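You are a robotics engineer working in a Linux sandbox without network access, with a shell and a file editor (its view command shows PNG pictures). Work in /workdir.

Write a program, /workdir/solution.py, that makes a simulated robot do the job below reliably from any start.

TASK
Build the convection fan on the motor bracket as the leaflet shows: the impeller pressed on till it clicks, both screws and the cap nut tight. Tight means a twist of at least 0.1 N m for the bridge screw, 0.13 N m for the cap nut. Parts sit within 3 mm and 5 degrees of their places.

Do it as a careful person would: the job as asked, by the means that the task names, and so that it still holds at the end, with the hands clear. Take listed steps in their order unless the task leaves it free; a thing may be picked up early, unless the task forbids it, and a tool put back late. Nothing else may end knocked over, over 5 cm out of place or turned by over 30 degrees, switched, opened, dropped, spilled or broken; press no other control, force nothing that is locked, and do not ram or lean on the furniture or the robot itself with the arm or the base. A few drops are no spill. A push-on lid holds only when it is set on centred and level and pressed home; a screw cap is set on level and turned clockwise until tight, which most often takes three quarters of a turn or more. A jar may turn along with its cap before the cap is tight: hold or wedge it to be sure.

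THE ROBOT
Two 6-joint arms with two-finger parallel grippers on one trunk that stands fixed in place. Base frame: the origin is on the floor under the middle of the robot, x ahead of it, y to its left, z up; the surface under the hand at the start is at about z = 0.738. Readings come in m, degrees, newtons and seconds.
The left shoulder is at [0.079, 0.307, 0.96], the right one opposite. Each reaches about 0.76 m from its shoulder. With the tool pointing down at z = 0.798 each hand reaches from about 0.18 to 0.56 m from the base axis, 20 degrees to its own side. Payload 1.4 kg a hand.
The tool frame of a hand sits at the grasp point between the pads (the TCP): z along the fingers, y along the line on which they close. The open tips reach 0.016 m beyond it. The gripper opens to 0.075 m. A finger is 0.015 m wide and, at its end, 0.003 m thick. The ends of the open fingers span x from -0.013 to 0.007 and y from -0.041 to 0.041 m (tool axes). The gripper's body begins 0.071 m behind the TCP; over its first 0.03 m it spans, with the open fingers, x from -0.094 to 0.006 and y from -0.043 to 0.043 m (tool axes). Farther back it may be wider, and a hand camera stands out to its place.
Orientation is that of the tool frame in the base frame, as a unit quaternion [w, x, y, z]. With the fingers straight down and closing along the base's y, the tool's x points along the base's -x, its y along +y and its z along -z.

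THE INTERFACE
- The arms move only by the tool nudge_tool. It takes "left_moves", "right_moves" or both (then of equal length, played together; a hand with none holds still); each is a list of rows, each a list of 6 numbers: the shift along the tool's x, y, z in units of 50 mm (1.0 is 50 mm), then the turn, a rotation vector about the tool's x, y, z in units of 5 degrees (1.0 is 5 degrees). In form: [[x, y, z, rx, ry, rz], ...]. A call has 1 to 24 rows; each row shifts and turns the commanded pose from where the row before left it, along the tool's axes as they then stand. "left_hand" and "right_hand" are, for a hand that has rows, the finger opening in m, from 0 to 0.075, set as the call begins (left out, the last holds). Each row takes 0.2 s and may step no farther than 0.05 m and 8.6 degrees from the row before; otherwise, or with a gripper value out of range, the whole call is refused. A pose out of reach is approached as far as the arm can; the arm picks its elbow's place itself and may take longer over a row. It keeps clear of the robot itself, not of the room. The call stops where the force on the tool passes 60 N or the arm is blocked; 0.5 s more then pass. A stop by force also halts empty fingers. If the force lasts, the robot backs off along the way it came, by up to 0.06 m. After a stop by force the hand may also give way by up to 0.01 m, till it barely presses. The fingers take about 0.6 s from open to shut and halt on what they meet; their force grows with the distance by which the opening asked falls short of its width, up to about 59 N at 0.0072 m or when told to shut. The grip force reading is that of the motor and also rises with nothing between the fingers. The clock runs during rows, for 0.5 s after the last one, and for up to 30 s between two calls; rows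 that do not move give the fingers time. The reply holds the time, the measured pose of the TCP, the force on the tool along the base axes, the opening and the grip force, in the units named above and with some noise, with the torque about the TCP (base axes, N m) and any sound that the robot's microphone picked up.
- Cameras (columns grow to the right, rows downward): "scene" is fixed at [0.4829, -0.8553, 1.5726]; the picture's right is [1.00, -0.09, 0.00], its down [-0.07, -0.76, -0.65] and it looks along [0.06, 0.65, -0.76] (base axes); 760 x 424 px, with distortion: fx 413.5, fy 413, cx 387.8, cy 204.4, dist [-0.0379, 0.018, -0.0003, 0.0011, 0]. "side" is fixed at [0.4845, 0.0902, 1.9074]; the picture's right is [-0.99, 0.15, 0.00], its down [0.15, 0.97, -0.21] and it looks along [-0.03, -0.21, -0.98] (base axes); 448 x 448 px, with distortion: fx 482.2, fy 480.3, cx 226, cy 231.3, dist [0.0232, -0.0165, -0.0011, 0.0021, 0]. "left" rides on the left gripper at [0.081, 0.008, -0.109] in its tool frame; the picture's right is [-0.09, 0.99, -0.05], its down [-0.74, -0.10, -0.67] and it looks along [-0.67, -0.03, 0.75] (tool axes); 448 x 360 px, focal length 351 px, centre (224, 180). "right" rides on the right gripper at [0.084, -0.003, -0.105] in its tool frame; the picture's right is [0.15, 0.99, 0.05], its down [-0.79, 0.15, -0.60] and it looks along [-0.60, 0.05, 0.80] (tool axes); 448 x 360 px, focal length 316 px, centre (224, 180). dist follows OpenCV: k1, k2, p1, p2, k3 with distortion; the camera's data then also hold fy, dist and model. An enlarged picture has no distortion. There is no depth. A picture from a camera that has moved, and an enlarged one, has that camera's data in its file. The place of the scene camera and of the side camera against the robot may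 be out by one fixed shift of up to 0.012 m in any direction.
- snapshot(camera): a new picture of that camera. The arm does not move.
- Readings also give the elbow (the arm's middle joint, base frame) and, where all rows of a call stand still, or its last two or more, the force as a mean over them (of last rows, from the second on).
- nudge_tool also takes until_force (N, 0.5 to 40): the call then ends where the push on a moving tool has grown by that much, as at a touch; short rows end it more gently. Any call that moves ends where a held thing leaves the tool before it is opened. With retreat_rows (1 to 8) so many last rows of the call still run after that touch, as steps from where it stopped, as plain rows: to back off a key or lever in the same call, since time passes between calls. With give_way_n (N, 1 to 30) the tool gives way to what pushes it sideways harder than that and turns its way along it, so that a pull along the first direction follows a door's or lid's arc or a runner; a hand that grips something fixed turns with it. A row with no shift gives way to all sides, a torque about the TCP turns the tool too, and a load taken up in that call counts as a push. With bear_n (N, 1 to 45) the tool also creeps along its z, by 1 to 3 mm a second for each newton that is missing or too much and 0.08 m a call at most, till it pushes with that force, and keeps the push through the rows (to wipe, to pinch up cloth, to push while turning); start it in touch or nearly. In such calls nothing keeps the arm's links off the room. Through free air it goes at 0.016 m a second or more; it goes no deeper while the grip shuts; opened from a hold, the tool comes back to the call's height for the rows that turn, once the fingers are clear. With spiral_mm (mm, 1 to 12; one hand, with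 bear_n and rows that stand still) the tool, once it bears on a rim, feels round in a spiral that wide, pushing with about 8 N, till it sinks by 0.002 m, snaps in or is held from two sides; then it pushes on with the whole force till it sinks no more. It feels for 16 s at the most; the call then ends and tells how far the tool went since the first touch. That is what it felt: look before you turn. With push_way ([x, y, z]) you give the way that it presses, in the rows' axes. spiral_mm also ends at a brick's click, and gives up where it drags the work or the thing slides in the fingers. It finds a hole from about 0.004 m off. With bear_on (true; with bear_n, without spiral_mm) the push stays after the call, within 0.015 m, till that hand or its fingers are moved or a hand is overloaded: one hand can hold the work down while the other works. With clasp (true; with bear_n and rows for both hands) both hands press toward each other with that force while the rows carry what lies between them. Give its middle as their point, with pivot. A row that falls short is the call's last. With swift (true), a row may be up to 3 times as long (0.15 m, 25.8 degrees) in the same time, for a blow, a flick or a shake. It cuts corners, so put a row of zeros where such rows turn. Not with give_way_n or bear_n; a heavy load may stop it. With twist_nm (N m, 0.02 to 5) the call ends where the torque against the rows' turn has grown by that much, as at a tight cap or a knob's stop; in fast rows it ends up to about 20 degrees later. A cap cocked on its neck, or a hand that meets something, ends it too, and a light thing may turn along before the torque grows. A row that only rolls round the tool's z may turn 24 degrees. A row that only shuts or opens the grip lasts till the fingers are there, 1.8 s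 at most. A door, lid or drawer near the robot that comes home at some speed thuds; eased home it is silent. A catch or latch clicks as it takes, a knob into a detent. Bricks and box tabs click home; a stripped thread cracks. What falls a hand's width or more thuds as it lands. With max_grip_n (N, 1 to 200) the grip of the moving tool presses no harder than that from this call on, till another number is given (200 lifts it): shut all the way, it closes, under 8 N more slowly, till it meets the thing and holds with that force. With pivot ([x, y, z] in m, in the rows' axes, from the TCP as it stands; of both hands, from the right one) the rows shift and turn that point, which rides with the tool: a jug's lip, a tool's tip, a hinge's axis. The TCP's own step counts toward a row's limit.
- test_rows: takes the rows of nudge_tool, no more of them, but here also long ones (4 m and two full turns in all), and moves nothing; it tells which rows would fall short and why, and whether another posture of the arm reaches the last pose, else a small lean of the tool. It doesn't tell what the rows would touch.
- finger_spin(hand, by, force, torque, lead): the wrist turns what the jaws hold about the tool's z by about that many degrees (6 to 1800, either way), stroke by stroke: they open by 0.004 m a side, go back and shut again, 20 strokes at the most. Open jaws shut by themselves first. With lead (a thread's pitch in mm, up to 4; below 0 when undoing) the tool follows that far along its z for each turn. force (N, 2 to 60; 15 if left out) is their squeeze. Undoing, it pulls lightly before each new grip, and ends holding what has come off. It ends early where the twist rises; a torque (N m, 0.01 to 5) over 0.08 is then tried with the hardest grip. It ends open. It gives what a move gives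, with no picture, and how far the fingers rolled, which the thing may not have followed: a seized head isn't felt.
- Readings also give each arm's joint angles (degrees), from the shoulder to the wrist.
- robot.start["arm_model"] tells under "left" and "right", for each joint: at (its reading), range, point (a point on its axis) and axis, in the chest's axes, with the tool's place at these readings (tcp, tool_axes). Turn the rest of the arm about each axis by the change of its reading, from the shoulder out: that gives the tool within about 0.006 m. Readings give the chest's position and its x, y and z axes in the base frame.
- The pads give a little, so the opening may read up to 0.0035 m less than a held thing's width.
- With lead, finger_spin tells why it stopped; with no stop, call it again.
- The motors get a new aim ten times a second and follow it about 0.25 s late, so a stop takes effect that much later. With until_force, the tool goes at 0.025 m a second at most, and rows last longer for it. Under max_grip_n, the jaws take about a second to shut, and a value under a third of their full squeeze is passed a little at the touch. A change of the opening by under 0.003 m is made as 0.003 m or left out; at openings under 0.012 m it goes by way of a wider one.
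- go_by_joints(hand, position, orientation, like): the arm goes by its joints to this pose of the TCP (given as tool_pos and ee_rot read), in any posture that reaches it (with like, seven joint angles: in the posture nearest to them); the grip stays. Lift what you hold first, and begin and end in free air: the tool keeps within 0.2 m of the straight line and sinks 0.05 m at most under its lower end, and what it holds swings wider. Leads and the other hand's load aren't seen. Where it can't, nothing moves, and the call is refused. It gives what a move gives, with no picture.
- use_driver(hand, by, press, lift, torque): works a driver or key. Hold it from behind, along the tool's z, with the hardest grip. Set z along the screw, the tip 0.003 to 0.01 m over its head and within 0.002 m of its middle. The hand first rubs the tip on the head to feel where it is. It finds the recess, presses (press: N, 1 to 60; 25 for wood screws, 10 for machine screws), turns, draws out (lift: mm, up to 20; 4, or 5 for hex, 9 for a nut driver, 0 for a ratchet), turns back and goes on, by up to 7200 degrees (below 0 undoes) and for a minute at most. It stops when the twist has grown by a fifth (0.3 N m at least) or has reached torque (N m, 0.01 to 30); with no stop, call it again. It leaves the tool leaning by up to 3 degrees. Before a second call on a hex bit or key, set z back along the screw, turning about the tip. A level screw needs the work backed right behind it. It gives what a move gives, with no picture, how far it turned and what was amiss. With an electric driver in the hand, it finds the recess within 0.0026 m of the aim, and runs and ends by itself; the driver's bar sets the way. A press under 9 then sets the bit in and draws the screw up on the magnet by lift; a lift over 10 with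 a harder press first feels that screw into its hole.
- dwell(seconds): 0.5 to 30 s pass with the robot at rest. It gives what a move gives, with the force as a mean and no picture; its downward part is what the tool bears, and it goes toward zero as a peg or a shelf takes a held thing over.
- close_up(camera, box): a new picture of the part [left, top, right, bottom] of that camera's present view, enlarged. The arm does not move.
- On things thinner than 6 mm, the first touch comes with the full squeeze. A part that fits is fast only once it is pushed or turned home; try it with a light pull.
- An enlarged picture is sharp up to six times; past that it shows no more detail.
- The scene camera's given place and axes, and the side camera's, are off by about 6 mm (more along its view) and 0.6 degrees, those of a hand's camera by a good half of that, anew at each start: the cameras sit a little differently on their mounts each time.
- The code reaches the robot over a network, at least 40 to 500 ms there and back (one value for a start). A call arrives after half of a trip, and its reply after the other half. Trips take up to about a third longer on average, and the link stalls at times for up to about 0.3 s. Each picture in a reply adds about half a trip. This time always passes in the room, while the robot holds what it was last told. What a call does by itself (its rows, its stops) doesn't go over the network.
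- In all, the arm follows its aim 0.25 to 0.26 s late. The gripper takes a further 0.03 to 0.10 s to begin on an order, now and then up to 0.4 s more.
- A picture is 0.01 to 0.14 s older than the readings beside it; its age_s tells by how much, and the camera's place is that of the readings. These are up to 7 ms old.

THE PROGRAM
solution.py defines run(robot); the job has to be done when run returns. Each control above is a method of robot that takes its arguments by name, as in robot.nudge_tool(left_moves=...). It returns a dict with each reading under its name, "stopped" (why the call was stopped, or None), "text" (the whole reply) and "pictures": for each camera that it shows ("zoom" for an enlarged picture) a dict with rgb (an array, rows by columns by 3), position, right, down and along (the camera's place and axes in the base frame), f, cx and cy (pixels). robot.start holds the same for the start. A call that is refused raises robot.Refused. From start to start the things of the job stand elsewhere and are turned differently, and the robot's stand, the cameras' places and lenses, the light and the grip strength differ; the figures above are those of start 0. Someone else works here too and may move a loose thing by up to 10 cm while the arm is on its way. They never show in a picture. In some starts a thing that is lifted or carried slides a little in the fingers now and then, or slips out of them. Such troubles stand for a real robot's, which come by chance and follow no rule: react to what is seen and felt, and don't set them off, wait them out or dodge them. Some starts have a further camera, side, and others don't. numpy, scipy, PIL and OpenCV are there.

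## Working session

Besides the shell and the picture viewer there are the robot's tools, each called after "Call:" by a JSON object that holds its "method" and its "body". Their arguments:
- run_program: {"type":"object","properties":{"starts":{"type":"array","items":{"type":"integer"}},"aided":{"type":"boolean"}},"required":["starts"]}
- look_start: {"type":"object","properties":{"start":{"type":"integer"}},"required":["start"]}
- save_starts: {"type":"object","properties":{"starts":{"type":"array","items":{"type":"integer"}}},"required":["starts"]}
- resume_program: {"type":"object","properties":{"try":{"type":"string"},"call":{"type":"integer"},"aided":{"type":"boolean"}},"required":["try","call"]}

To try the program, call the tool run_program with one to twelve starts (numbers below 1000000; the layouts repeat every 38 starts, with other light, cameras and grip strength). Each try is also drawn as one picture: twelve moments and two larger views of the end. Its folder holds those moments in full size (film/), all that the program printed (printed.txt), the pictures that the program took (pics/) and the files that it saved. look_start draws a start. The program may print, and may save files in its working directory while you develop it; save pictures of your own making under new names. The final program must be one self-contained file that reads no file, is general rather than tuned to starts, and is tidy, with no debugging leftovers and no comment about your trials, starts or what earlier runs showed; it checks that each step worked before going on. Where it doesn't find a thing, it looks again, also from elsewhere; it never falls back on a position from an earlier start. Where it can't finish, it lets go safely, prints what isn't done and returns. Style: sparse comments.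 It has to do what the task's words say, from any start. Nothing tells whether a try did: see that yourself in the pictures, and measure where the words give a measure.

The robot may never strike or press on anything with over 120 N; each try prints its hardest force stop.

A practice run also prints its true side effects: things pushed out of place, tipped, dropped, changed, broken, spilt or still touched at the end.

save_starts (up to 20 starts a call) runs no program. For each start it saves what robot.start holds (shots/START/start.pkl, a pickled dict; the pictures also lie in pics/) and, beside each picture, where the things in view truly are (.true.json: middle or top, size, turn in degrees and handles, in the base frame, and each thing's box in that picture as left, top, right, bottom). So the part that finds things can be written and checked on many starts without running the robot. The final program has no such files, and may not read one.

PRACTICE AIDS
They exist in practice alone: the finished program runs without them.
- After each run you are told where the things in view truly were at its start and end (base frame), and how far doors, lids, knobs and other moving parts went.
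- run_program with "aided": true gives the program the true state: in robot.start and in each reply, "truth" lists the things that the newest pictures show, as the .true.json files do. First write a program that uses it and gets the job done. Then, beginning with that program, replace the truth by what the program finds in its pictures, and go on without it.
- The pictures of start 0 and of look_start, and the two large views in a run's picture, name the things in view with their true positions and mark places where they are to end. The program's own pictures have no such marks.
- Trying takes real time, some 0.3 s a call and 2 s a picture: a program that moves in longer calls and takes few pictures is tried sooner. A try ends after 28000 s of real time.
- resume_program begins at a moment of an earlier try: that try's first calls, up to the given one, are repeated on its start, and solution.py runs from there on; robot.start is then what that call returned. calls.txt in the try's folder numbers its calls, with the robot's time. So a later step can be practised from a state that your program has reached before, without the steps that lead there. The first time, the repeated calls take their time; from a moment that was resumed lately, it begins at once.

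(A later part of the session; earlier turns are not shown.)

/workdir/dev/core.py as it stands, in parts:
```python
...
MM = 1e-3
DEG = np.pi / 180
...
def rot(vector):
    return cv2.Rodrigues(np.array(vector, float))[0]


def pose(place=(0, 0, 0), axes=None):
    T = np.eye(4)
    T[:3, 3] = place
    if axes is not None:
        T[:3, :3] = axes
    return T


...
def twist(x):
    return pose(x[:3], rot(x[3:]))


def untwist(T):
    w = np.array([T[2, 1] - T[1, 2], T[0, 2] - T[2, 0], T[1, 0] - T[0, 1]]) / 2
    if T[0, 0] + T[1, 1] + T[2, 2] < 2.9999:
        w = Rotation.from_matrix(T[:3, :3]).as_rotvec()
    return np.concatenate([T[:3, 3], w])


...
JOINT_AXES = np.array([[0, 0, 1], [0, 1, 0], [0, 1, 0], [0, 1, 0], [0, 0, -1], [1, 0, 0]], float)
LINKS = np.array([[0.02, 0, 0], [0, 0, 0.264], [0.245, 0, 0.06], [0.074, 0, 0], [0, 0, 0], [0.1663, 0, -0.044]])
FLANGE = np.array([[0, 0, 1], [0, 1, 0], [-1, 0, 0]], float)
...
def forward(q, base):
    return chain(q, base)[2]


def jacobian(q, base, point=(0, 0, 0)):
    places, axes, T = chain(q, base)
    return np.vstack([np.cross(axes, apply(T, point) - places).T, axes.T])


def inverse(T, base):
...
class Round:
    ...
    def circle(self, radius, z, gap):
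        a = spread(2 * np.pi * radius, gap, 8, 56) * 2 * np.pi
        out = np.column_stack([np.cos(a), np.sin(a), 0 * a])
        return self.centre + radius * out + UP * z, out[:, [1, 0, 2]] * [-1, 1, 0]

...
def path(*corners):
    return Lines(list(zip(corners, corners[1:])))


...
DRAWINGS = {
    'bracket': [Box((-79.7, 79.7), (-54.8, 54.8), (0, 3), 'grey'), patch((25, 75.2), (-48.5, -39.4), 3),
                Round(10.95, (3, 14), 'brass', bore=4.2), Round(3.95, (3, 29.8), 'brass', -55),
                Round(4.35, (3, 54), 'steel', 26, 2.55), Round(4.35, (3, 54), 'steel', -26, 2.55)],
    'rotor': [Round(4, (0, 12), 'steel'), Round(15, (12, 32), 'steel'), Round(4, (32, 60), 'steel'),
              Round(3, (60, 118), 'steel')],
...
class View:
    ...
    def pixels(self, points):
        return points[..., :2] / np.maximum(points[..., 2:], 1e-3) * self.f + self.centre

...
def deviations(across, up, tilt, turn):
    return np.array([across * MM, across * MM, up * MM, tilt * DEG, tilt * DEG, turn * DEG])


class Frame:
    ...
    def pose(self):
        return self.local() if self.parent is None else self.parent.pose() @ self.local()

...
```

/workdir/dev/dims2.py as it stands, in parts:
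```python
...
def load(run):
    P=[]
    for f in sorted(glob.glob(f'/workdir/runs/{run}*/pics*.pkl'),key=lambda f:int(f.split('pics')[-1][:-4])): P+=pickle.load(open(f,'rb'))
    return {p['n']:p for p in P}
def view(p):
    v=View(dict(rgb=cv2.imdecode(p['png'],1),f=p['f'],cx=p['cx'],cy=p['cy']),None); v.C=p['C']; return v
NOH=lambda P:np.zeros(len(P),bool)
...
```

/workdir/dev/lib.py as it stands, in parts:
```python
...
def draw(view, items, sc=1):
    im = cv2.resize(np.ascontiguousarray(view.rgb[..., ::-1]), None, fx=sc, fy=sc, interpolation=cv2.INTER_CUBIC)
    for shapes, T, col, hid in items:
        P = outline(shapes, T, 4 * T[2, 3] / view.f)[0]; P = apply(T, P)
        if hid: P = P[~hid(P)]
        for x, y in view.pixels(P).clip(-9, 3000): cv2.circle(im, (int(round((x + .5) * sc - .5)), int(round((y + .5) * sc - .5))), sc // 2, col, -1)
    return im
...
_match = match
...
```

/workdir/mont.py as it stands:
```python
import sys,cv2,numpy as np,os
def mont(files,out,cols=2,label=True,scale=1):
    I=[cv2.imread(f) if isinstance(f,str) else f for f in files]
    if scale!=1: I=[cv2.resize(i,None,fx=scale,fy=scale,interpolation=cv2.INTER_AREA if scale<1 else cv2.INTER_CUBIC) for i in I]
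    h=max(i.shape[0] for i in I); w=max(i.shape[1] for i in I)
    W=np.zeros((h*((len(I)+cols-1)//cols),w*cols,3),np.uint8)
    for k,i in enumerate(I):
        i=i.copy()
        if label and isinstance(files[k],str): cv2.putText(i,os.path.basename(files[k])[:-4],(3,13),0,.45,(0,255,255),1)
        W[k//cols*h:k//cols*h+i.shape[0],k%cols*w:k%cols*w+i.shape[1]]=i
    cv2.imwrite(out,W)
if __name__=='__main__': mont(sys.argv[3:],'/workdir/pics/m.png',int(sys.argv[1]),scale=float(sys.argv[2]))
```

```bash
cd /workdir && head -30 runs/010_start14/log.txt; grep -h -E "REPLY|stopped|real" runs/010_start*/log.txt | cut -c1-300
cat > dev/cal.py <<'EOF'
import sys; sys.path.insert(0,'/workdir/dev')
from dims2 import *
from scipy.optimize import least_squares
def cams(s,run='010'):
    D,W=pickle.load(open(f'/workdir/runs/{run}_start{s}/cal.pkl','rb'))
    D=[d for d in D if any(f[1] in('bracket','stator','impeller') for f in d['fits']) or len(d['fits'])>=3]
    C=[W[d['fits'][0][0]]@inv(d['fits'][0][2]) for d in D]; W1=list(W); n=len(C); N=6*(n+len(W))
    for it in range(8):
        H=np.eye(N)*1e-3; g=np.zeros(N); chi=[]
        for k in range(len(W)):
            sl=slice(6*(n+k),6*(n+k)+6); Pm=np.diag(1/deviations(.3,.15,.1,.3)**2); H[sl,sl]+=Pm; g[sl]+=Pm@untwist(inv(W1[k])@W[k])
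        for i,d in enumerate(D):
            for k,kind,T,info,pull,sc in d['fits']:
                f=lambda x:untwist(inv(C[i]@twist(x[:6])@T)@W1[k]@twist(x[6:]))
                r=f(np.zeros(12)); J=np.array([(f(e*1e-6)-r)/1e-6 for e in np.eye(12)]).T; ix=np.r_[6*i:6*i+6,6*(n+k):6*(n+k)+6]
                c=r@info@r; w=1/(1+c/30) if it>2 else 1; chi.append(c)
                H[np.ix_(ix,ix)]+=w*J.T@info@J; g[ix]+=w*J.T@(pull-info@r)
        x=solve(H,g).reshape(-1,6); C=[c@twist(a) for c,a in zip(C,x)]; W1=[c@twist(a) for c,a in zip(W1,x[n:])]
    S=inv(H)
    for i,d in enumerate(D): d['C']=C[i]; d['S']=S[6*i:6*i+6,6*i:6*i+6]
    return D
if __name__=='__main__':
    out={}
    for s in (14,3,8):
        out[s]=D=cams(s); print('start',s)
        for d in D:
            T=d['C']@inv(d['mount']); R=forward(d['q'],d['base'])
            if s==14: print(d['side'][0],np.round(d['q']/DEG),(T-R)[:3,3]/MM,untwist(T@inv(R))[3:]/DEG,'sd %.2f'%(np.sqrt(np.trace(d['S'][3:,3:]))/DEG))
        for side in('left','right'):
            E=np.array([np.r_[(d['C']@inv(d['mount'])-forward(d['q'],d['base']))[:3,3]/MM,untwist(d['C']@inv(d['mount'])@inv(forward(d['q'],d['base'])))[3:]/DEG] for d in D if d['side']==side]); print(side,len(E),E.mean(0),E.std(0))
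    pickle.dump(out,open('/tmp/cams.pkl','wb'))
EOF
python3 dev/cal.py
```

```text
#6 left [('stator', np.float32(0.66)), ('bush', np.float32(0.84))]
#8 left [('bracket', np.float32(0.75)), ('stator', np.float32(0.81)), ('short spacer', np.float32(0.88)), ('bush', np.float32(0.85))]
#10 left [('bracket', np.float32(0.61)), ('stator', np.float32(0.7)), ('short spacer', np.float32(0.83))]
#12 left [('bracket', np.float32(0.71)), ('stator', np.float32(0.71)), ('short spacer', np.float32(0.82)), ('bush', np.float32(0.93))]
#14 left [('bracket', np.float32(0.65)), ('stator', np.float32(0.78)), ('short spacer', np.float32(0.94)), ('bush', np.float32(0.97))]
#16 left [('bracket', np.float32(0.78)), ('bush', np.float32(0.56))]
#18 left [('bracket', np.float32(0.73)), ('stator', np.float32(0.68)), ('short spacer', np.float32(0.93)), ('bush', np.float32(0.88))]
#20 left [('bracket', np.float32(0.69)), ('stator', np.float32(0.72)), ('short spacer', np.float32(0.9)), ('bush', np.float32(0.93))]
#22 left [('bracket', np.float32(0.86)), ('short spacer', np.float32(0.78)), ('bush', np.float32(0.82))]
#24 left [('bracket', np.float32(0.72)), ('stator', np.float32(0.74)), ('short spacer', np.float32(0.93)), ('bush', np.float32(0.83))]
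#26 left [('bracket', np.float32(0.76)), ('stator', np.float32(0.78)), ('short spacer', np.float32(0.73)), ('bush', np.float32(0.89))]
#28 left [('bracket', np.float32(0.79)), ('bridge', np.float32(0.84)), ('short spacer', np.float32(0.67))]
#30 left [('bracket', np.float32(0.83)), ('bridge', np.float32(0.79)), ('long spacer', np.float32(0.57)), ('short spacer', np.float32(0.66)), ('impeller', np.float32(0.9))]
#32 left [('bracket', np.float32(0.82)), ('bridge', np.float32(0.69)), ('long spacer', np.float32(0.74)), ('short spacer', np.float32(0.71)), ('impeller', np.float32(0.84))]
#34 left [('bracket', np.float32(0.73)), ('bridge', np.float32(0.7)), ('short spacer', np.float32(0.66)), ('impeller', np.float32(0.82))]
#36 left [('bracket', np.float32(0.83)), ('bridge', np.float32(0.75)), ('long spacer', np.float32(0.86)), ('long spacer', np.float32(0.86)), ('short spacer', np.float32(0.72)), ('impeller', np.float32(0.83))]
#38 left [('bracket', np.float32(0.85)), ('bridge', np.float32(0.84)), ('short spacer', np.float32(0.62))]
#40 left [('bracket', np.float32(0.79)), ('bridge', np.float32(0.69)), ('long spacer', np.float32(0.61)), ('short spacer', np.float32(0.61)), ('impeller', np.float32(0.8))]
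#42 left [('bracket', np.float32(0.87)), ('bridge', np.float32(0.83)), ('long spacer', np.float32(0.6)), ('short spacer', np.float32(0.73))]
#44 left [('bracket', np.float32(0.76)), ('bridge', np.float32(0.75)), ('long spacer', np.float32(0.71)), ('impeller', np.float32(0.78))]
#46 left [('bracket', np.float32(0.81)), ('bridge', np.float32(0.73)), ('impeller', np.float32(0.7))]
#48 left [('bracket', np.float32(0.83)), ('bridge', np.float32(0.76)), ('long spacer', np.float32(0.78)), ('long spacer', np.float32(0.73)), ('short spacer', np.float32(0.66)), ('impeller', np.float32(0.83))]
#50 left [('bridge', np.float32(0.87)), ('long spacer', np.float32(0.89)), ('long spacer', np.float32(0.68)), ('impeller', np.float32(0.81))]
#52 left [('long spacer', np.float32(0.86)), ('long spacer', np.float32(0.62)), ('impeller', np.float32(0.78))]
#54 left [('bridge', np.float32(0.85)), ('short spacer', np.float32(0.96)), ('impeller', np.float32(0.73))]
#57 right [('bridge', np.float32(0.93))]
#59 right [('bracket', np.float32(0.63))]
#61 right [('bridge', np.float32(0.88))]
#63 right [('bridge', np.float32(0.83)), ('long spacer', np.float32(0.76)), ('impeller', np.float32(0.76))]
#65 right [('bracket', np.float32(0.64)), ('stator', np.float32(0.7))]
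#122 real 123.22559094429016 cpu 7.941478493
#117 real 119.13167691230774 cpu 7.423079293
#88 real 93.38547372817993 cpu 5.527517593
start 14
l [-10.  30.  -9.  62.  -5. -51.] [-5.25  5.42  2.73] [-5.6  -2.77  4.37] sd 0.63
l [ -9.  -5.  35.  36. -10.  40.] [-7.65 -4.46  0.36] [-2.98  0.61  3.06] sd 0.16
l [-12.  14.  13.  67.   6.  94.] [-6.45  4.5   3.26] [-1.28  0.72  5.06] sd 0.17
l [-11.  14.  12.  71.   8.  39.] [-3.98 -3.61  5.53] [-1.09  0.92  4.51] sd 0.16
l [-16.  12.  17.  52.   1.  37.] [-7.14 -0.75  3.1 ] [-2.19  1.65  4.26] sd 0.15
l [-34.  31. -13.  78. -15. -57.] [ 2.15 -3.58 -2.62] [-2.41  0.29  4.93] sd 0.18
l [-29.  16.  14.  54. -14.  13.] [-6.53 -3.4   0.63] [-1.76  1.48  4.16] sd 0.16
l [-12.   1.  21.  56.   4.  29.] [-6.06 -3.68  4.76] [-2.16  1.53  3.92] sd 0.15
l [-18.  26.  -6.  71.   2. -36.] [ 2.71 -4.19  4.51] [-1.38  0.81  4.77] sd 0.18
l [-9. 26. -4. 71. 10. 18.] [-2.62 -4.62  5.93] [-1.48  0.95  4.58] sd 0.18
l [-33.   5.  14.  64. -19.  30.] [-7.63 -0.96 -0.53] [-1.96  1.42  4.28] sd 0.19
l [-34.  29.  -3.  51.   7. -28.] [-1.37  1.65  2.07] [-1.98  2.22  4.13] sd 0.15
l [-39.  49. -39.  77.  -0.  56.] [-5.41  8.88 -2.72] [-1.78  2.07  4.68] sd 0.11
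l [-42.  16.  -4.  60. -10.  72.] [-6.6   9.73 -7.53] [-2.56  2.22  3.79] sd 0.13
l [-22.  34. -17.  65.  20.  86.] [-5.59  9.23 -1.35] [-1.91  2.59  4.  ] sd 0.13
l [-28.  28. -15.  69.  15. -17.] [-0.31  0.91  3.22] [-1.89  2.53  4.27] sd 0.10
l [-34.  39. -27.  72.  10. -31.] [0.8  0.27 2.7 ] [-1.78  2.27  4.34] sd 0.17
l [-42.   9.  14.  45.  -8.  45.] [-7.77  6.34 -6.57] [-2.65  2.48  3.53] sd 0.11
l [-52.  25. -10.  68.   4.  57.] [-5.25  9.77 -3.44] [-0.87  2.2   4.5 ] sd 0.13
l [-29.  18.  11.  54.  28.  93.] [-5.1  10.1  -0.81] [-1.26  2.95  3.74] sd 0.09
l [-36.  28.  -4.  45.  14.  42.] [-6.55  8.14 -2.34] [-1.99  2.83  3.48] sd 0.11
l [-45.  31.  -8.  46.   3.  16.] [-5.78  5.8  -2.05] [-1.91  2.94  3.52] sd 0.09
l [-62.  24.  -4.  50.  -1.  68.] [-2.55 12.72 -5.27] [-0.58  3.34  3.64] sd 0.16
l [-52.  51. -45.  76.  15.  75.] [-2.45 10.91  0.95] [0.5  2.44 3.72] sd 0.23
l [-56.  61. -60.  62. -10.  25.] [-3.59  8.18 -4.78] [-1.32  3.16  3.25] sd 0.20
r [-22.  23. -12.  78.  -5. -84.] [ 7.47 -5.98 -5.33] [0.32 4.36 3.03] sd 2.47
r [-14.  -5.  31.  44.  -0. -72.] [-0.16  2.74 -3.8 ] [-2.29  4.41  1.71] sd 0.19
r [ -9.  11.   5.  67.   4. -43.] [-3.48 -3.15 -7.45] [-1.03  3.42  2.12] sd 0.54
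r [ 8. 23. -3. 72. 15. 29.] [-1.83 -4.31  5.02] [-3.11  4.28  2.54] sd 0.31
r [-18.  10.  18.  54. -13.  47.] [-4.43  9.26 -5.01] [-2.03  5.05  2.3 ] sd 0.29
r [14. -4. 26. 46.  4. 54.] [-3.   -4.53 -9.95] [-4.45  4.14  1.33] sd 0.25
r [  2.  28. -20.  77. -10.  47.] [-6.85  0.61 -1.64] [-3.07  3.58  2.79] sd 0.37
r [-10.  -0.  22.  72. -16. -97.] [  4.29  -1.79 -10.46] [-0.8   3.37  2.71] sd 0.22
r [ 21.   4.  17.  72.  -2. -59.] [ 5.56 -9.88 -1.28] [-3.62  2.4   2.3 ] sd 0.36
r [44. 21. -2. 62. 18. 93.] [  1.17 -12.04 -10.01] [-6.37  1.82  1.93] sd 0.12
r [ 25.  18.  10.  49.   3. -39.] [  2.92 -14.12  -6.39] [-4.32  2.64  2.26] sd 0.37
r [ 31.   9.  13.  66.  -8. -87.] [  6.44 -12.13  -6.31] [-4.65  1.48  1.74] sd 0.30
r [ 15.   6.  20.  64. -21. -85.] [ 2.45 -7.12 -8.25] [-3.71  2.52  2.16] sd 0.29
r [ 31.  45. -38.  77. -11. -73.] [  4.97 -12.76  -5.25] [-4.25  2.2   2.22] sd 0.35
r [ 39.  39. -30.  75.   3. -45.] [  7.4  -16.66  -7.  ] [-4.53  1.57  2.23] sd 0.18
r [ 36.  39. -31.  75.  -4. -26.] [  3.29 -15.08  -8.43] [-4.92  1.53  2.44] sd 0.17
r [ 25.  18.   8.  45. -19. -25.] [  1.46 -12.15 -14.11] [-4.81  1.91  1.67] sd 0.24
r [ 15.  11.   8.  54. -26. -44.] [  1.31  -8.48 -13.13] [-4.15  2.47  1.41] sd 0.30
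r [ 29.  22.  -1.  52. -11. -82.] [  5.83 -12.5  -10.75] [-4.44  2.09  1.49] sd 0.26
r [ 39.  46. -41.  79.   1.  36.] [ -0.87 -15.85  -7.61] [-5.85  1.39  2.15] sd 0.21
r [ 53.  56. -58.  75.   1. -32.] [  1.75 -19.36  -4.92] [-6.44  0.1   1.67] sd 0.28
r [ 34.  40. -22.  53. -29. -34.] [  4.02 -15.06 -12.68] [-5.26  1.15  1.4 ] sd 0.24
r [ 47.  17.   6.  36. -10. -17.] [  5.9  -17.2  -11.92] [-6.24  0.19  1.12] sd 0.28
r [ 43.  43. -40.  68. -18.  16.] [ -0.18 -14.54 -11.31] [-5.83  0.41  1.63] sd 0.31
r [ 45.  51. -43.  63. -16.  35.] [ -0.49 -17.32 -10.82] [-5.94  1.05  0.91] sd 0.43
r [ 44.  31. -10.  44. -17.   4.] [  1.62 -15.73 -13.9 ] [-6.26  0.19  1.22] sd 0.25
r [ 42.  33. -14.  47. -20.  10.] [  2.23 -14.74 -12.3 ] [-6.02  0.19  1.46] sd 0.26
r [ 46.  26.   0.  43. -22. -35.] [  8.18 -19.75 -12.3 ] [-5.83  0.13  1.13] sd 0.23
r [ 60.  42. -30.  61.  -3. -16.] [ 10.07 -18.7   -9.51] [-5.58 -0.54  1.71] sd 0.27
left 25 [-4.24  3.33 -0.01 -1.85  1.75  4.1 ] [2.99 5.77 3.74 1.04 1.25 0.52]
right 29 [  2.31 -10.63  -8.17  -4.33   2.05   1.89] [3.97 7.08 4.27 1.76 1.51 0.54]
start 3
left 21 [ 1.96  2.77 -3.22  1.73 -0.78 -0.65] [2.11 1.71 3.2  0.39 0.42 0.15]
right 31 [-0.47 -4.34  1.83  1.2   0.64 -1.29] [1.76 2.98 2.19 0.49 0.75 0.3 ]
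start 8
left 22 [ 3.12  2.28 -2.5   0.42  1.4  -3.57] [3.78 3.28 2.52 1.71 0.79 0.2 ]
right 16 [ 4.55 -4.01 -5.32 -2.7  -0.35  0.32] [2.14 2.61 2.99 0.44 0.85 0.48]
```

```bash
cd /workdir && cat > dev/cal2.py <<'EOF'
import sys; sys.path.insert(0,'/workdir/dev')
from dims2 import *
DS=pickle.load(open('/tmp/cams.pkl','rb'))
G=dict(off=np.array([1.5,1.5,1.5,3,3,3])*DEG,sag=np.array([0,1,1,1.5,1.5,1])*DEG,cam=deviations(2.5,3,.4,.4),gain=np.ones(6)*2*DEG,quad=np.ones(6)*2*DEG,shift=np.ones(3)*.012,tilt=np.ones(3)*DEG,links=np.ones(18)*3*MM,axes=np.ones(18)*.7*DEG,lash=np.ones(6)*.2*DEG,tool=deviations(6,6,2,2),push=np.ones(6)*.2,world=np.ones(3)*2*DEG,scale=np.ones(1)*.02)
def model(d,x):
    q=d['q']; q=q+x['off']+x['gain']*q+x['quad']*q*q/2+x['sag']*d['ld']-x['lash']*d['play']+x['push']*(d['aim']-q)
    p,R=np.zeros(3),np.eye(3)
    for j in range(6):
        R=R@rot(x['axes'][3*j:3*j+3])@rot(JOINT_AXES[j]*q[j]); p=p+R@(LINKS[j]+x['links'][3*j:3*j+3])*(1+x['scale'])
    return pose(d['base']+x['shift'],rot(x['tilt']))@pose(p,rot(x['world'])@R@FLANGE)@twist(x['tool'])@d['mount']@twist(x['cam'])
def fit(DD,use):
    def un(z):
        x={k:0*v for k,v in G.items()}; i=0
        for k in use: x[k]=z[i:i+len(G[k])]*G[k]; i+=len(G[k])
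        return x
    Ls=[np.linalg.cholesky(inv(d['S']+np.diag(deviations(.3,.3,.05,.05)**2))).T for d in DD]
    def res(z):
        x=un(z); return np.array([L@untwist(inv(d['C'])@model(d,x)) for L,d in zip(Ls,DD)])
    z=np.zeros(sum(len(G[k]) for k in use))
    for it in range(3):
        r=res(z); J=np.array([(res(z+e*1e-4)-r)/1e-4 for e in np.eye(len(z))]).reshape(len(z),-1).T; dz=0*z; w=np.ones(r.size)
        for _ in range(6):
            dz=-solve(J.T@(J*w[:,None])+np.eye(len(z)),J.T@(w*r.ravel())+z); c=((r.ravel()+J@dz).reshape(-1,6)**2).sum(1); w=np.repeat(1/(1+c/30),6)
        z=z+dz
    return un(z),(30*np.log(1+c/30)).sum()+z@z,np.median(c)
if __name__=='__main__':
  SETS=[[d for d in DS[s] if d['side']==side] for s in DS for side in('left','right')]
  for DD in SETS:
    for d in DD: d['ld']=-jacobian(d['q'],d['base'],(-.04,0,-.12))[2]/.3
  for extra in eval(sys.argv[1]):
    out=[fit(DD,['off','sag','cam','lash']+extra) for DD in SETS]
    print(extra,' '.join(f'{o[1]:.0f}/{o[2]:.1f}' for o in out))
  for o in out: print(*[f"{k} {o[0][k]/(MM if k in ('shift','links') else DEG)}" for k in ['off','sag','lash']+extra])
EOF
python3 dev/cal2.py "[[],['tilt'],['shift'],['gain'],['links'],['axes'],['tool'],['world'],['shift','tilt','gain'],['shift','tilt','links'],['shift','tilt','axes'],['shift','tilt','push'],['shift','tilt','tool'],['shift','tilt']]"
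```

```text
[] 629/45.7 1409/77.7 468/26.9 854/38.7 899/94.7 357/14.9
['tilt'] 563/33.5 1255/67.4 458/27.1 784/41.9 670/49.9 275/13.9
['shift'] 578/38.6 821/39.6 459/25.2 660/30.9 437/28.3 282/19.2
['gain'] 566/28.8 1277/74.1 467/23.5 838/41.4 694/50.2 304/19.4
['links'] 551/36.9 1270/46.6 448/25.5 818/39.4 719/42.6 310/13.8
['axes'] 521/30.3 1153/61.6 441/17.4 726/35.0 595/33.6 261/11.3
['tool'] 622/45.4 1407/77.2 466/25.6 849/39.7 893/98.0 354/15.1
['world'] 615/39.3 1187/57.8 455/24.8 765/34.6 857/89.0 331/15.7
['shift', 'tilt', 'gain'] 477/23.7 586/22.2 448/24.7 594/26.3 369/19.0 200/12.4
['shift', 'tilt', 'links'] 421/18.5 597/23.6 435/18.9 576/25.3 354/19.0 167/10.4
['shift', 'tilt', 'axes'] 471/21.0 619/24.7 435/18.5 583/28.7 347/20.4 197/12.5
['shift', 'tilt', 'push'] 488/20.8 609/22.3 412/17.3 588/24.5 360/20.3 199/13.4
['shift', 'tilt', 'tool'] 495/22.1 630/28.2 449/24.2 598/26.8 375/21.8 204/14.0
['shift', 'tilt'] 503/22.3 634/27.9 453/26.1 603/25.7 379/21.4 207/13.8
off [ 0.83 -0.97 -0.13  0.04  2.74 -3.59] sag [ 0.    0.35  0.72 -0.16 -1.96 -0.01] lash [ 0.19  0.03 -0.    0.01  0.12  0.06] shift [ 1.89  2.06 -5.  ] tilt [0.75 0.06 0.37]
off [ 0.65  0.19  1.05  5.6   1.98 -1.49] sag [ 0.    0.01 -2.34  3.05  0.83 -0.04] lash [0.17 0.12 0.03 0.08 0.18 0.08] shift [ 19.25   1.1  -12.72] tilt [-0.67 -0.65  0.29]
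off [-0.1   0.53 -0.87  0.62 -1.02  0.97] sag [ 0.    0.33  0.33  0.17 -0.19 -0.19] lash [0.15 0.08 0.02 0.06 0.12 0.07] shift [ 0.97 -1.12 -4.47] tilt [-0.15 -0.31 -0.05]
off [-0.26 -1.26  0.95 -0.22 -1.47  1.  ] sag [ 0.    0.72 -0.08  1.07  2.25  0.09] lash [0.13 0.04 0.02 0.08 0.05 0.07] shift [ 3.47 -3.08 -1.9 ] tilt [-0.29 -0.03 -0.12]
off [ 0.05 -0.15  1.03  1.89  0.26  3.72] sag [ 0.    0.61 -1.03  1.78  1.06  0.05] lash [ 0.16  0.13 -0.01  0.05  0.14  0.06] shift [ 8.87 -1.66 -4.1 ] tilt [-0.07 -0.92  0.02]
off [ 0.21  0.09  0.41 -0.02  1.82 -0.65] sag [ 0.    0.22  0.71  0.43 -0.4   0.01] lash [ 0.13  0.1   0.01 -0.04  0.14  0.07] shift [ 4.93  3.94 -3.21] tilt [-0.13 -0.83  0.09]
```

```bash
cd /workdir && cat > /tmp/c3.py <<'EOF'
import sys; sys.path.insert(0,'/workdir/dev')
from cal2 import *
def plot(im,x0,y0,X,Y,yr,lab):
    cv2.rectangle(im,(x0,y0),(x0+280,y0+190),(200,200,200)); cv2.putText(im,lab+' %.0f..%.0f'%(X.min(),X.max()),(x0+2,y0+12),0,.4,(0,0,0))
    for x,y in zip(X,Y): cv2.circle(im,(int(x0+10+260*(x-X.min())/np.ptp(X)),int(y0+95-np.clip(y/yr,-1,1)*90)),2,(0,0,200),-1)
im=np.full((1200,1750,3),255,np.uint8)
SETS=[[d for d in DS[s] if d['side']==side] for s in DS for side in('left','right')]
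for i,DD in enumerate(SETS):
    for d in DD: d['ld']=-jacobian(d['q'],d['base'],(-.04,0,-.12))[2]/.3
    x=fit(DD,['off','sag','cam','lash','shift','tilt'])[0]; E=[];Q=[]
    for d in DD:
        M=inv(d['mount']); A,Bm=d['C']@M,model(d,x)@M
        E.append(np.r_[(A-Bm)[:3,3]/MM,untwist(A@inv(Bm))[3:]/DEG,untwist(inv(model(d,x))@d['C'])/np.array([MM]*3+[DEG]*3)]); Q.append((inverse(A,d['base'])-inverse(Bm,d['base']))/DEG)
    E=np.array(E);Q=np.array(Q); print(1.48*np.median(abs(E),0),1.48*np.median(abs(Q),0),np.median([np.sqrt(np.diag(d['S'])) for d in DD],0)/np.array([MM]*3+[DEG]*3))
    for j in range(6): plot(im,290*j,200*i,np.array([d['q'][j] for d in DD])/DEG,Q[:,j],1,f'q{j+1}')
cv2.imwrite('/workdir/pics/m.png',im)
EOF
python3 /tmp/c3.py
```

```text
[0.74 0.79 2.08 0.36 0.18 0.07 1.27 2.53 1.31 0.38 0.18 0.16] [0.24 0.48 1.16 0.88 0.31 0.19] [0.57 0.64 0.33 0.1  0.09 0.06]
[1.49 1.39 3.09 0.4  0.26 0.13 1.69 3.35 2.24 0.43 0.22 0.18] [0.38 0.38 1.16 1.01 0.53 0.37] [1.05 1.05 0.5  0.18 0.16 0.11]
[1.41 0.63 1.88 0.37 0.26 0.1  1.47 3.26 0.74 0.39 0.15 0.24] [0.31 0.41 1.36 1.17 0.46 0.16] [0.59 0.59 0.38 0.09 0.08 0.07]
[1.   1.27 2.25 0.23 0.31 0.13 1.41 3.56 1.61 0.38 0.17 0.2 ] [0.4  0.52 1.01 0.91 0.35 0.42] [0.78 0.83 0.43 0.13 0.13 0.1 ]
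[0.82 1.25 2.22 0.28 0.19 0.09 1.28 2.88 1.05 0.27 0.17 0.3 ] [0.25 0.66 0.78 0.66 0.41 0.26] [0.52 0.54 0.38 0.07 0.08 0.06]
[0.73 0.86 1.56 0.28 0.17 0.14 1.53 2.54 1.33 0.36 0.18 0.17] [0.18 0.5  1.76 1.53 0.27 0.17] [0.93 1.06 0.45 0.17 0.15 0.09]
```

View /workdir/pics/m.png

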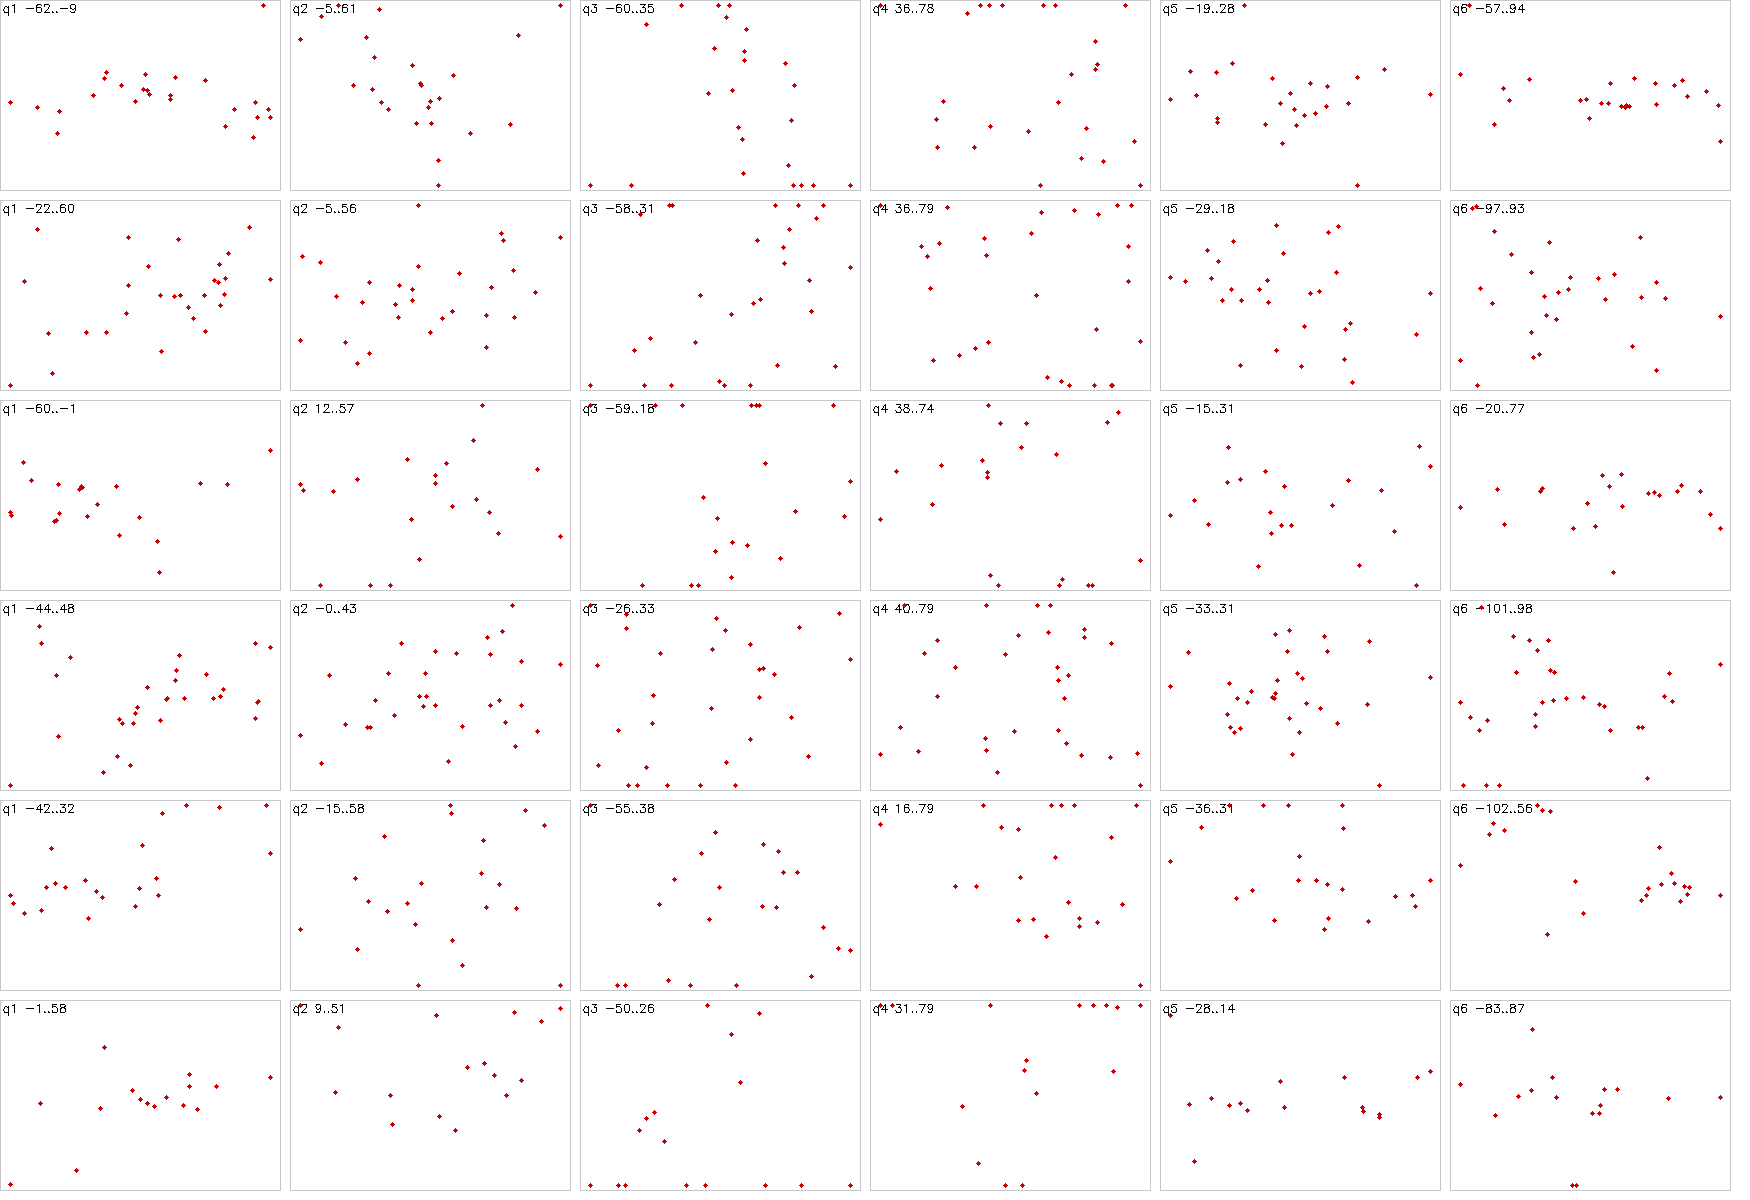

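```bash
cd /workdir && cat > /tmp/c4.py <<'EOF'
import sys; sys.path.insert(0,'/workdir/dev')
from dims2 import *
DS=pickle.load(open('/tmp/cams.pkl','rb')); ims=[]
for s in (3,):
    PP=list(load(f'010_start{s}').values()); D0,W=pickle.load(open(f'/workdir/runs/010_start{s}/cal.pkl','rb'))
    for d in DS[s][:14]:
        p=[p for p,e in zip(PP,D0) if np.allclose(e['q'],d['q'])][0]; v=view(p); C=d['C']; print(p['n'],v.f)
        for k,kind,T,info,pull,sc in d['fits']:
            f=lib._match(v,DRAWINGS[kind],inv(C)@W[k],np.diag(deviations(2,2,.3,.3)**2),NOH)
            print('   ',kind,'%.2f %.2f'%(sc,f.score),'u',v.pixels(T[:3,3]).round(),'du',v.pixels(f.T[:3,3])-v.pixels((inv(C)@W[k])[:3,3]),'range %.0f %.1f'%(T[2,3]/MM,(f.T[2,3]-(inv(C)@W[k])[2,3])/MM))
        ims.append(draw(v,[(DRAWINGS[k],inv(C)@w,(0,0,255),None) for (k,_),w in zip(p['things'],W)],2))
mont(ims[:4],'/workdir/pics/m.png',2)
EOF
python3 /tmp/c4.py
```

```text
10 375.9
    bracket 0.66 0.59 u [202. 248.] du [0.23 1.1 ] range 507 -1.6
    stator 0.67 0.68 u [219. 153.] du [-0.2  -0.37] range 401 4.3
    short spacer 0.57 0.45 u [ 90. 216.] du [ 0.76 -1.7 ] range 441 0.6
    bush 0.83 0.86 u [238.  96.] du [-0.16 -0.33] range 358 0.4
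12 375.9
    bracket 0.72 0.60 u [147. 164.] du [-0.38  0.95] range 561 1.1
    long spacer 0.75 0.76 u [ 22. 134.] du [ 0.78 -2.48] range 585 0.6
    long spacer 0.60 0.54 u [ 79. 169.] du [ 0.29 -0.14] range 658 0.2
    impeller 0.64 0.71 u [ 63. 190.] du [ 0.35 -0.51] range 796 1.4
14 375.9
    bracket 0.80 0.78 u [251. 163.] du [0.15 1.17] range 504 0.5
    long spacer 0.63 0.64 u [205. 196.] du [ 0.19 -1.57] range 653 0.6
    impeller 0.69 0.79 u [212. 220.] du [ 0.11 -0.5 ] range 809 2.4
16 375.9
    bracket 0.73 0.72 u [222. 172.] du [-0.07  1.23] range 511 0.3
    impeller 0.75 0.47 u [157. 239.] du [ 0.14 -0.45] range 780 0.2
18 375.9
    bracket 0.72 0.71 u [237. 217.] du [0.22 1.48] range 422 -0.9
    stator 0.60 0.71 u [262.  90.] du [-0.19 -0.44] range 308 3.3
    short spacer 0.66 0.76 u [102. 174.] du [-0.35 -0.59] range 360 1.4
20 375.9
    bracket 0.74 0.58 u [197. 242.] du [0.3  1.66] range 395 0.0
    short spacer 0.79 0.82 u [ 55. 187.] du [-0.35 -0.72] range 302 1.8
    bush 0.92 0.95 u [296.  21.] du [ 0.   -0.61] range 265 0.2
22 375.9
    bracket 0.71 0.70 u [234. 204.] du [0.53 1.29] range 459 -0.6
    stator 0.59 0.70 u [252.  89.] du [-0.4  -0.27] range 340 3.4
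    bush 0.92 0.92 u [274.  12.] du [-0.13 -0.51] range 292 0.2
24 375.9
    bracket 0.69 0.62 u [205. 201.] du [-0.06  1.45] range 475 -0.9
    stator 0.70 0.75 u [252. 101.] du [-0.27 -0.41] range 358 3.4
    bridge 0.87 0.86 u [ 57. 190.] du [ 0.32 -0.52] range 448 -0.0
    long spacer 0.63 0.63 u [ 59. 228.] du [-0.15 -0.28] range 511 0.6
    short spacer 0.68 0.77 u [ 93. 145.] du [-0.37 -0.13] range 393 1.2
    bush 0.88 0.91 u [292.  39.] du [-0.08 -0.58] range 310 0.1
26 375.9
    bracket 0.69 0.49 u [189. 223.] du [0.49 1.42] range 450 0.5
    stator 0.66 0.70 u [250. 104.] du [-0.35 -0.24] range 373 3.0
    bridge 0.77 0.85 u [ 20. 222.] du [ 0.16 -0.8 ] range 376 -0.1
    short spacer 0.72 0.79 u [ 79. 158.] du [-0.72 -0.3 ] range 351 1.6
    bush 0.97 0.97 u [293.  41.] du [ 0.03 -0.43] range 343 0.0
28 375.9
    bracket 0.79 0.80 u [380.  17.] du [1.72 0.62] range 357 -1.2
    bridge 0.81 0.83 u [280. 167.] du [-0.13 -0.68] range 426 0.0
    long spacer 0.62 0.62 u [328. 191.] du [0.07 0.3 ] range 473 0.4
    long spacer 0.70 0.70 u [402. 143.] du [-0.33 -0.32] range 466 0.9
    short spacer 0.78 0.78 u [243. 105.] du [-0.73 -0.09] range 366 1.6
30 375.9
    bracket 0.74 0.76 u [380.  75.] du [1.1  1.47] range 379 -0.1
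    bridge 0.79 0.80 u [236. 174.] du [ 0.08 -0.71] range 411 -0.9
    long spacer 0.58 0.61 u [260. 209.] du [-0.    0.33] range 478 0.4
    long spacer 0.66 0.55 u [334. 186.] du [-0.07 -0.3 ] range 504 0.3
    short spacer 0.76 0.80 u [238. 103.] du [-0.54 -0.39] range 340 1.8
    impeller 0.64 0.44 u [346. 235.] du [-0.2  -0.94] range 635 1.2
32 375.9
    bracket 0.70 0.68 u [230.  84.] du [1.22 1.14] range 365 -0.3
    long spacer 0.67 0.60 u [168. 184.] du [-1.32 -3.04] range 525 0.4
34 375.9
    bracket 0.81 0.79 u [240.  81.] du [-0.26  2.05] range 336 -0.0
    bridge 0.87 0.89 u [18. 22.] du [ 0.97 -0.48] range 272 -0.1
    long spacer 0.59 0.76 u [108. 158.] du [-0.07 -0.31] range 406 1.2
    impeller 0.60 0.44 u [ 73. 226.] du [ 0.18 -0.72] range 521 2.1
36 375.9
    bracket 0.79 0.79 u [246.  90.] du [-1.18  1.83] range 318 0.4
    impeller 0.77 0.80 u [ 30. 143.] du [ 0.42 -0.57] range 495 2.8
```

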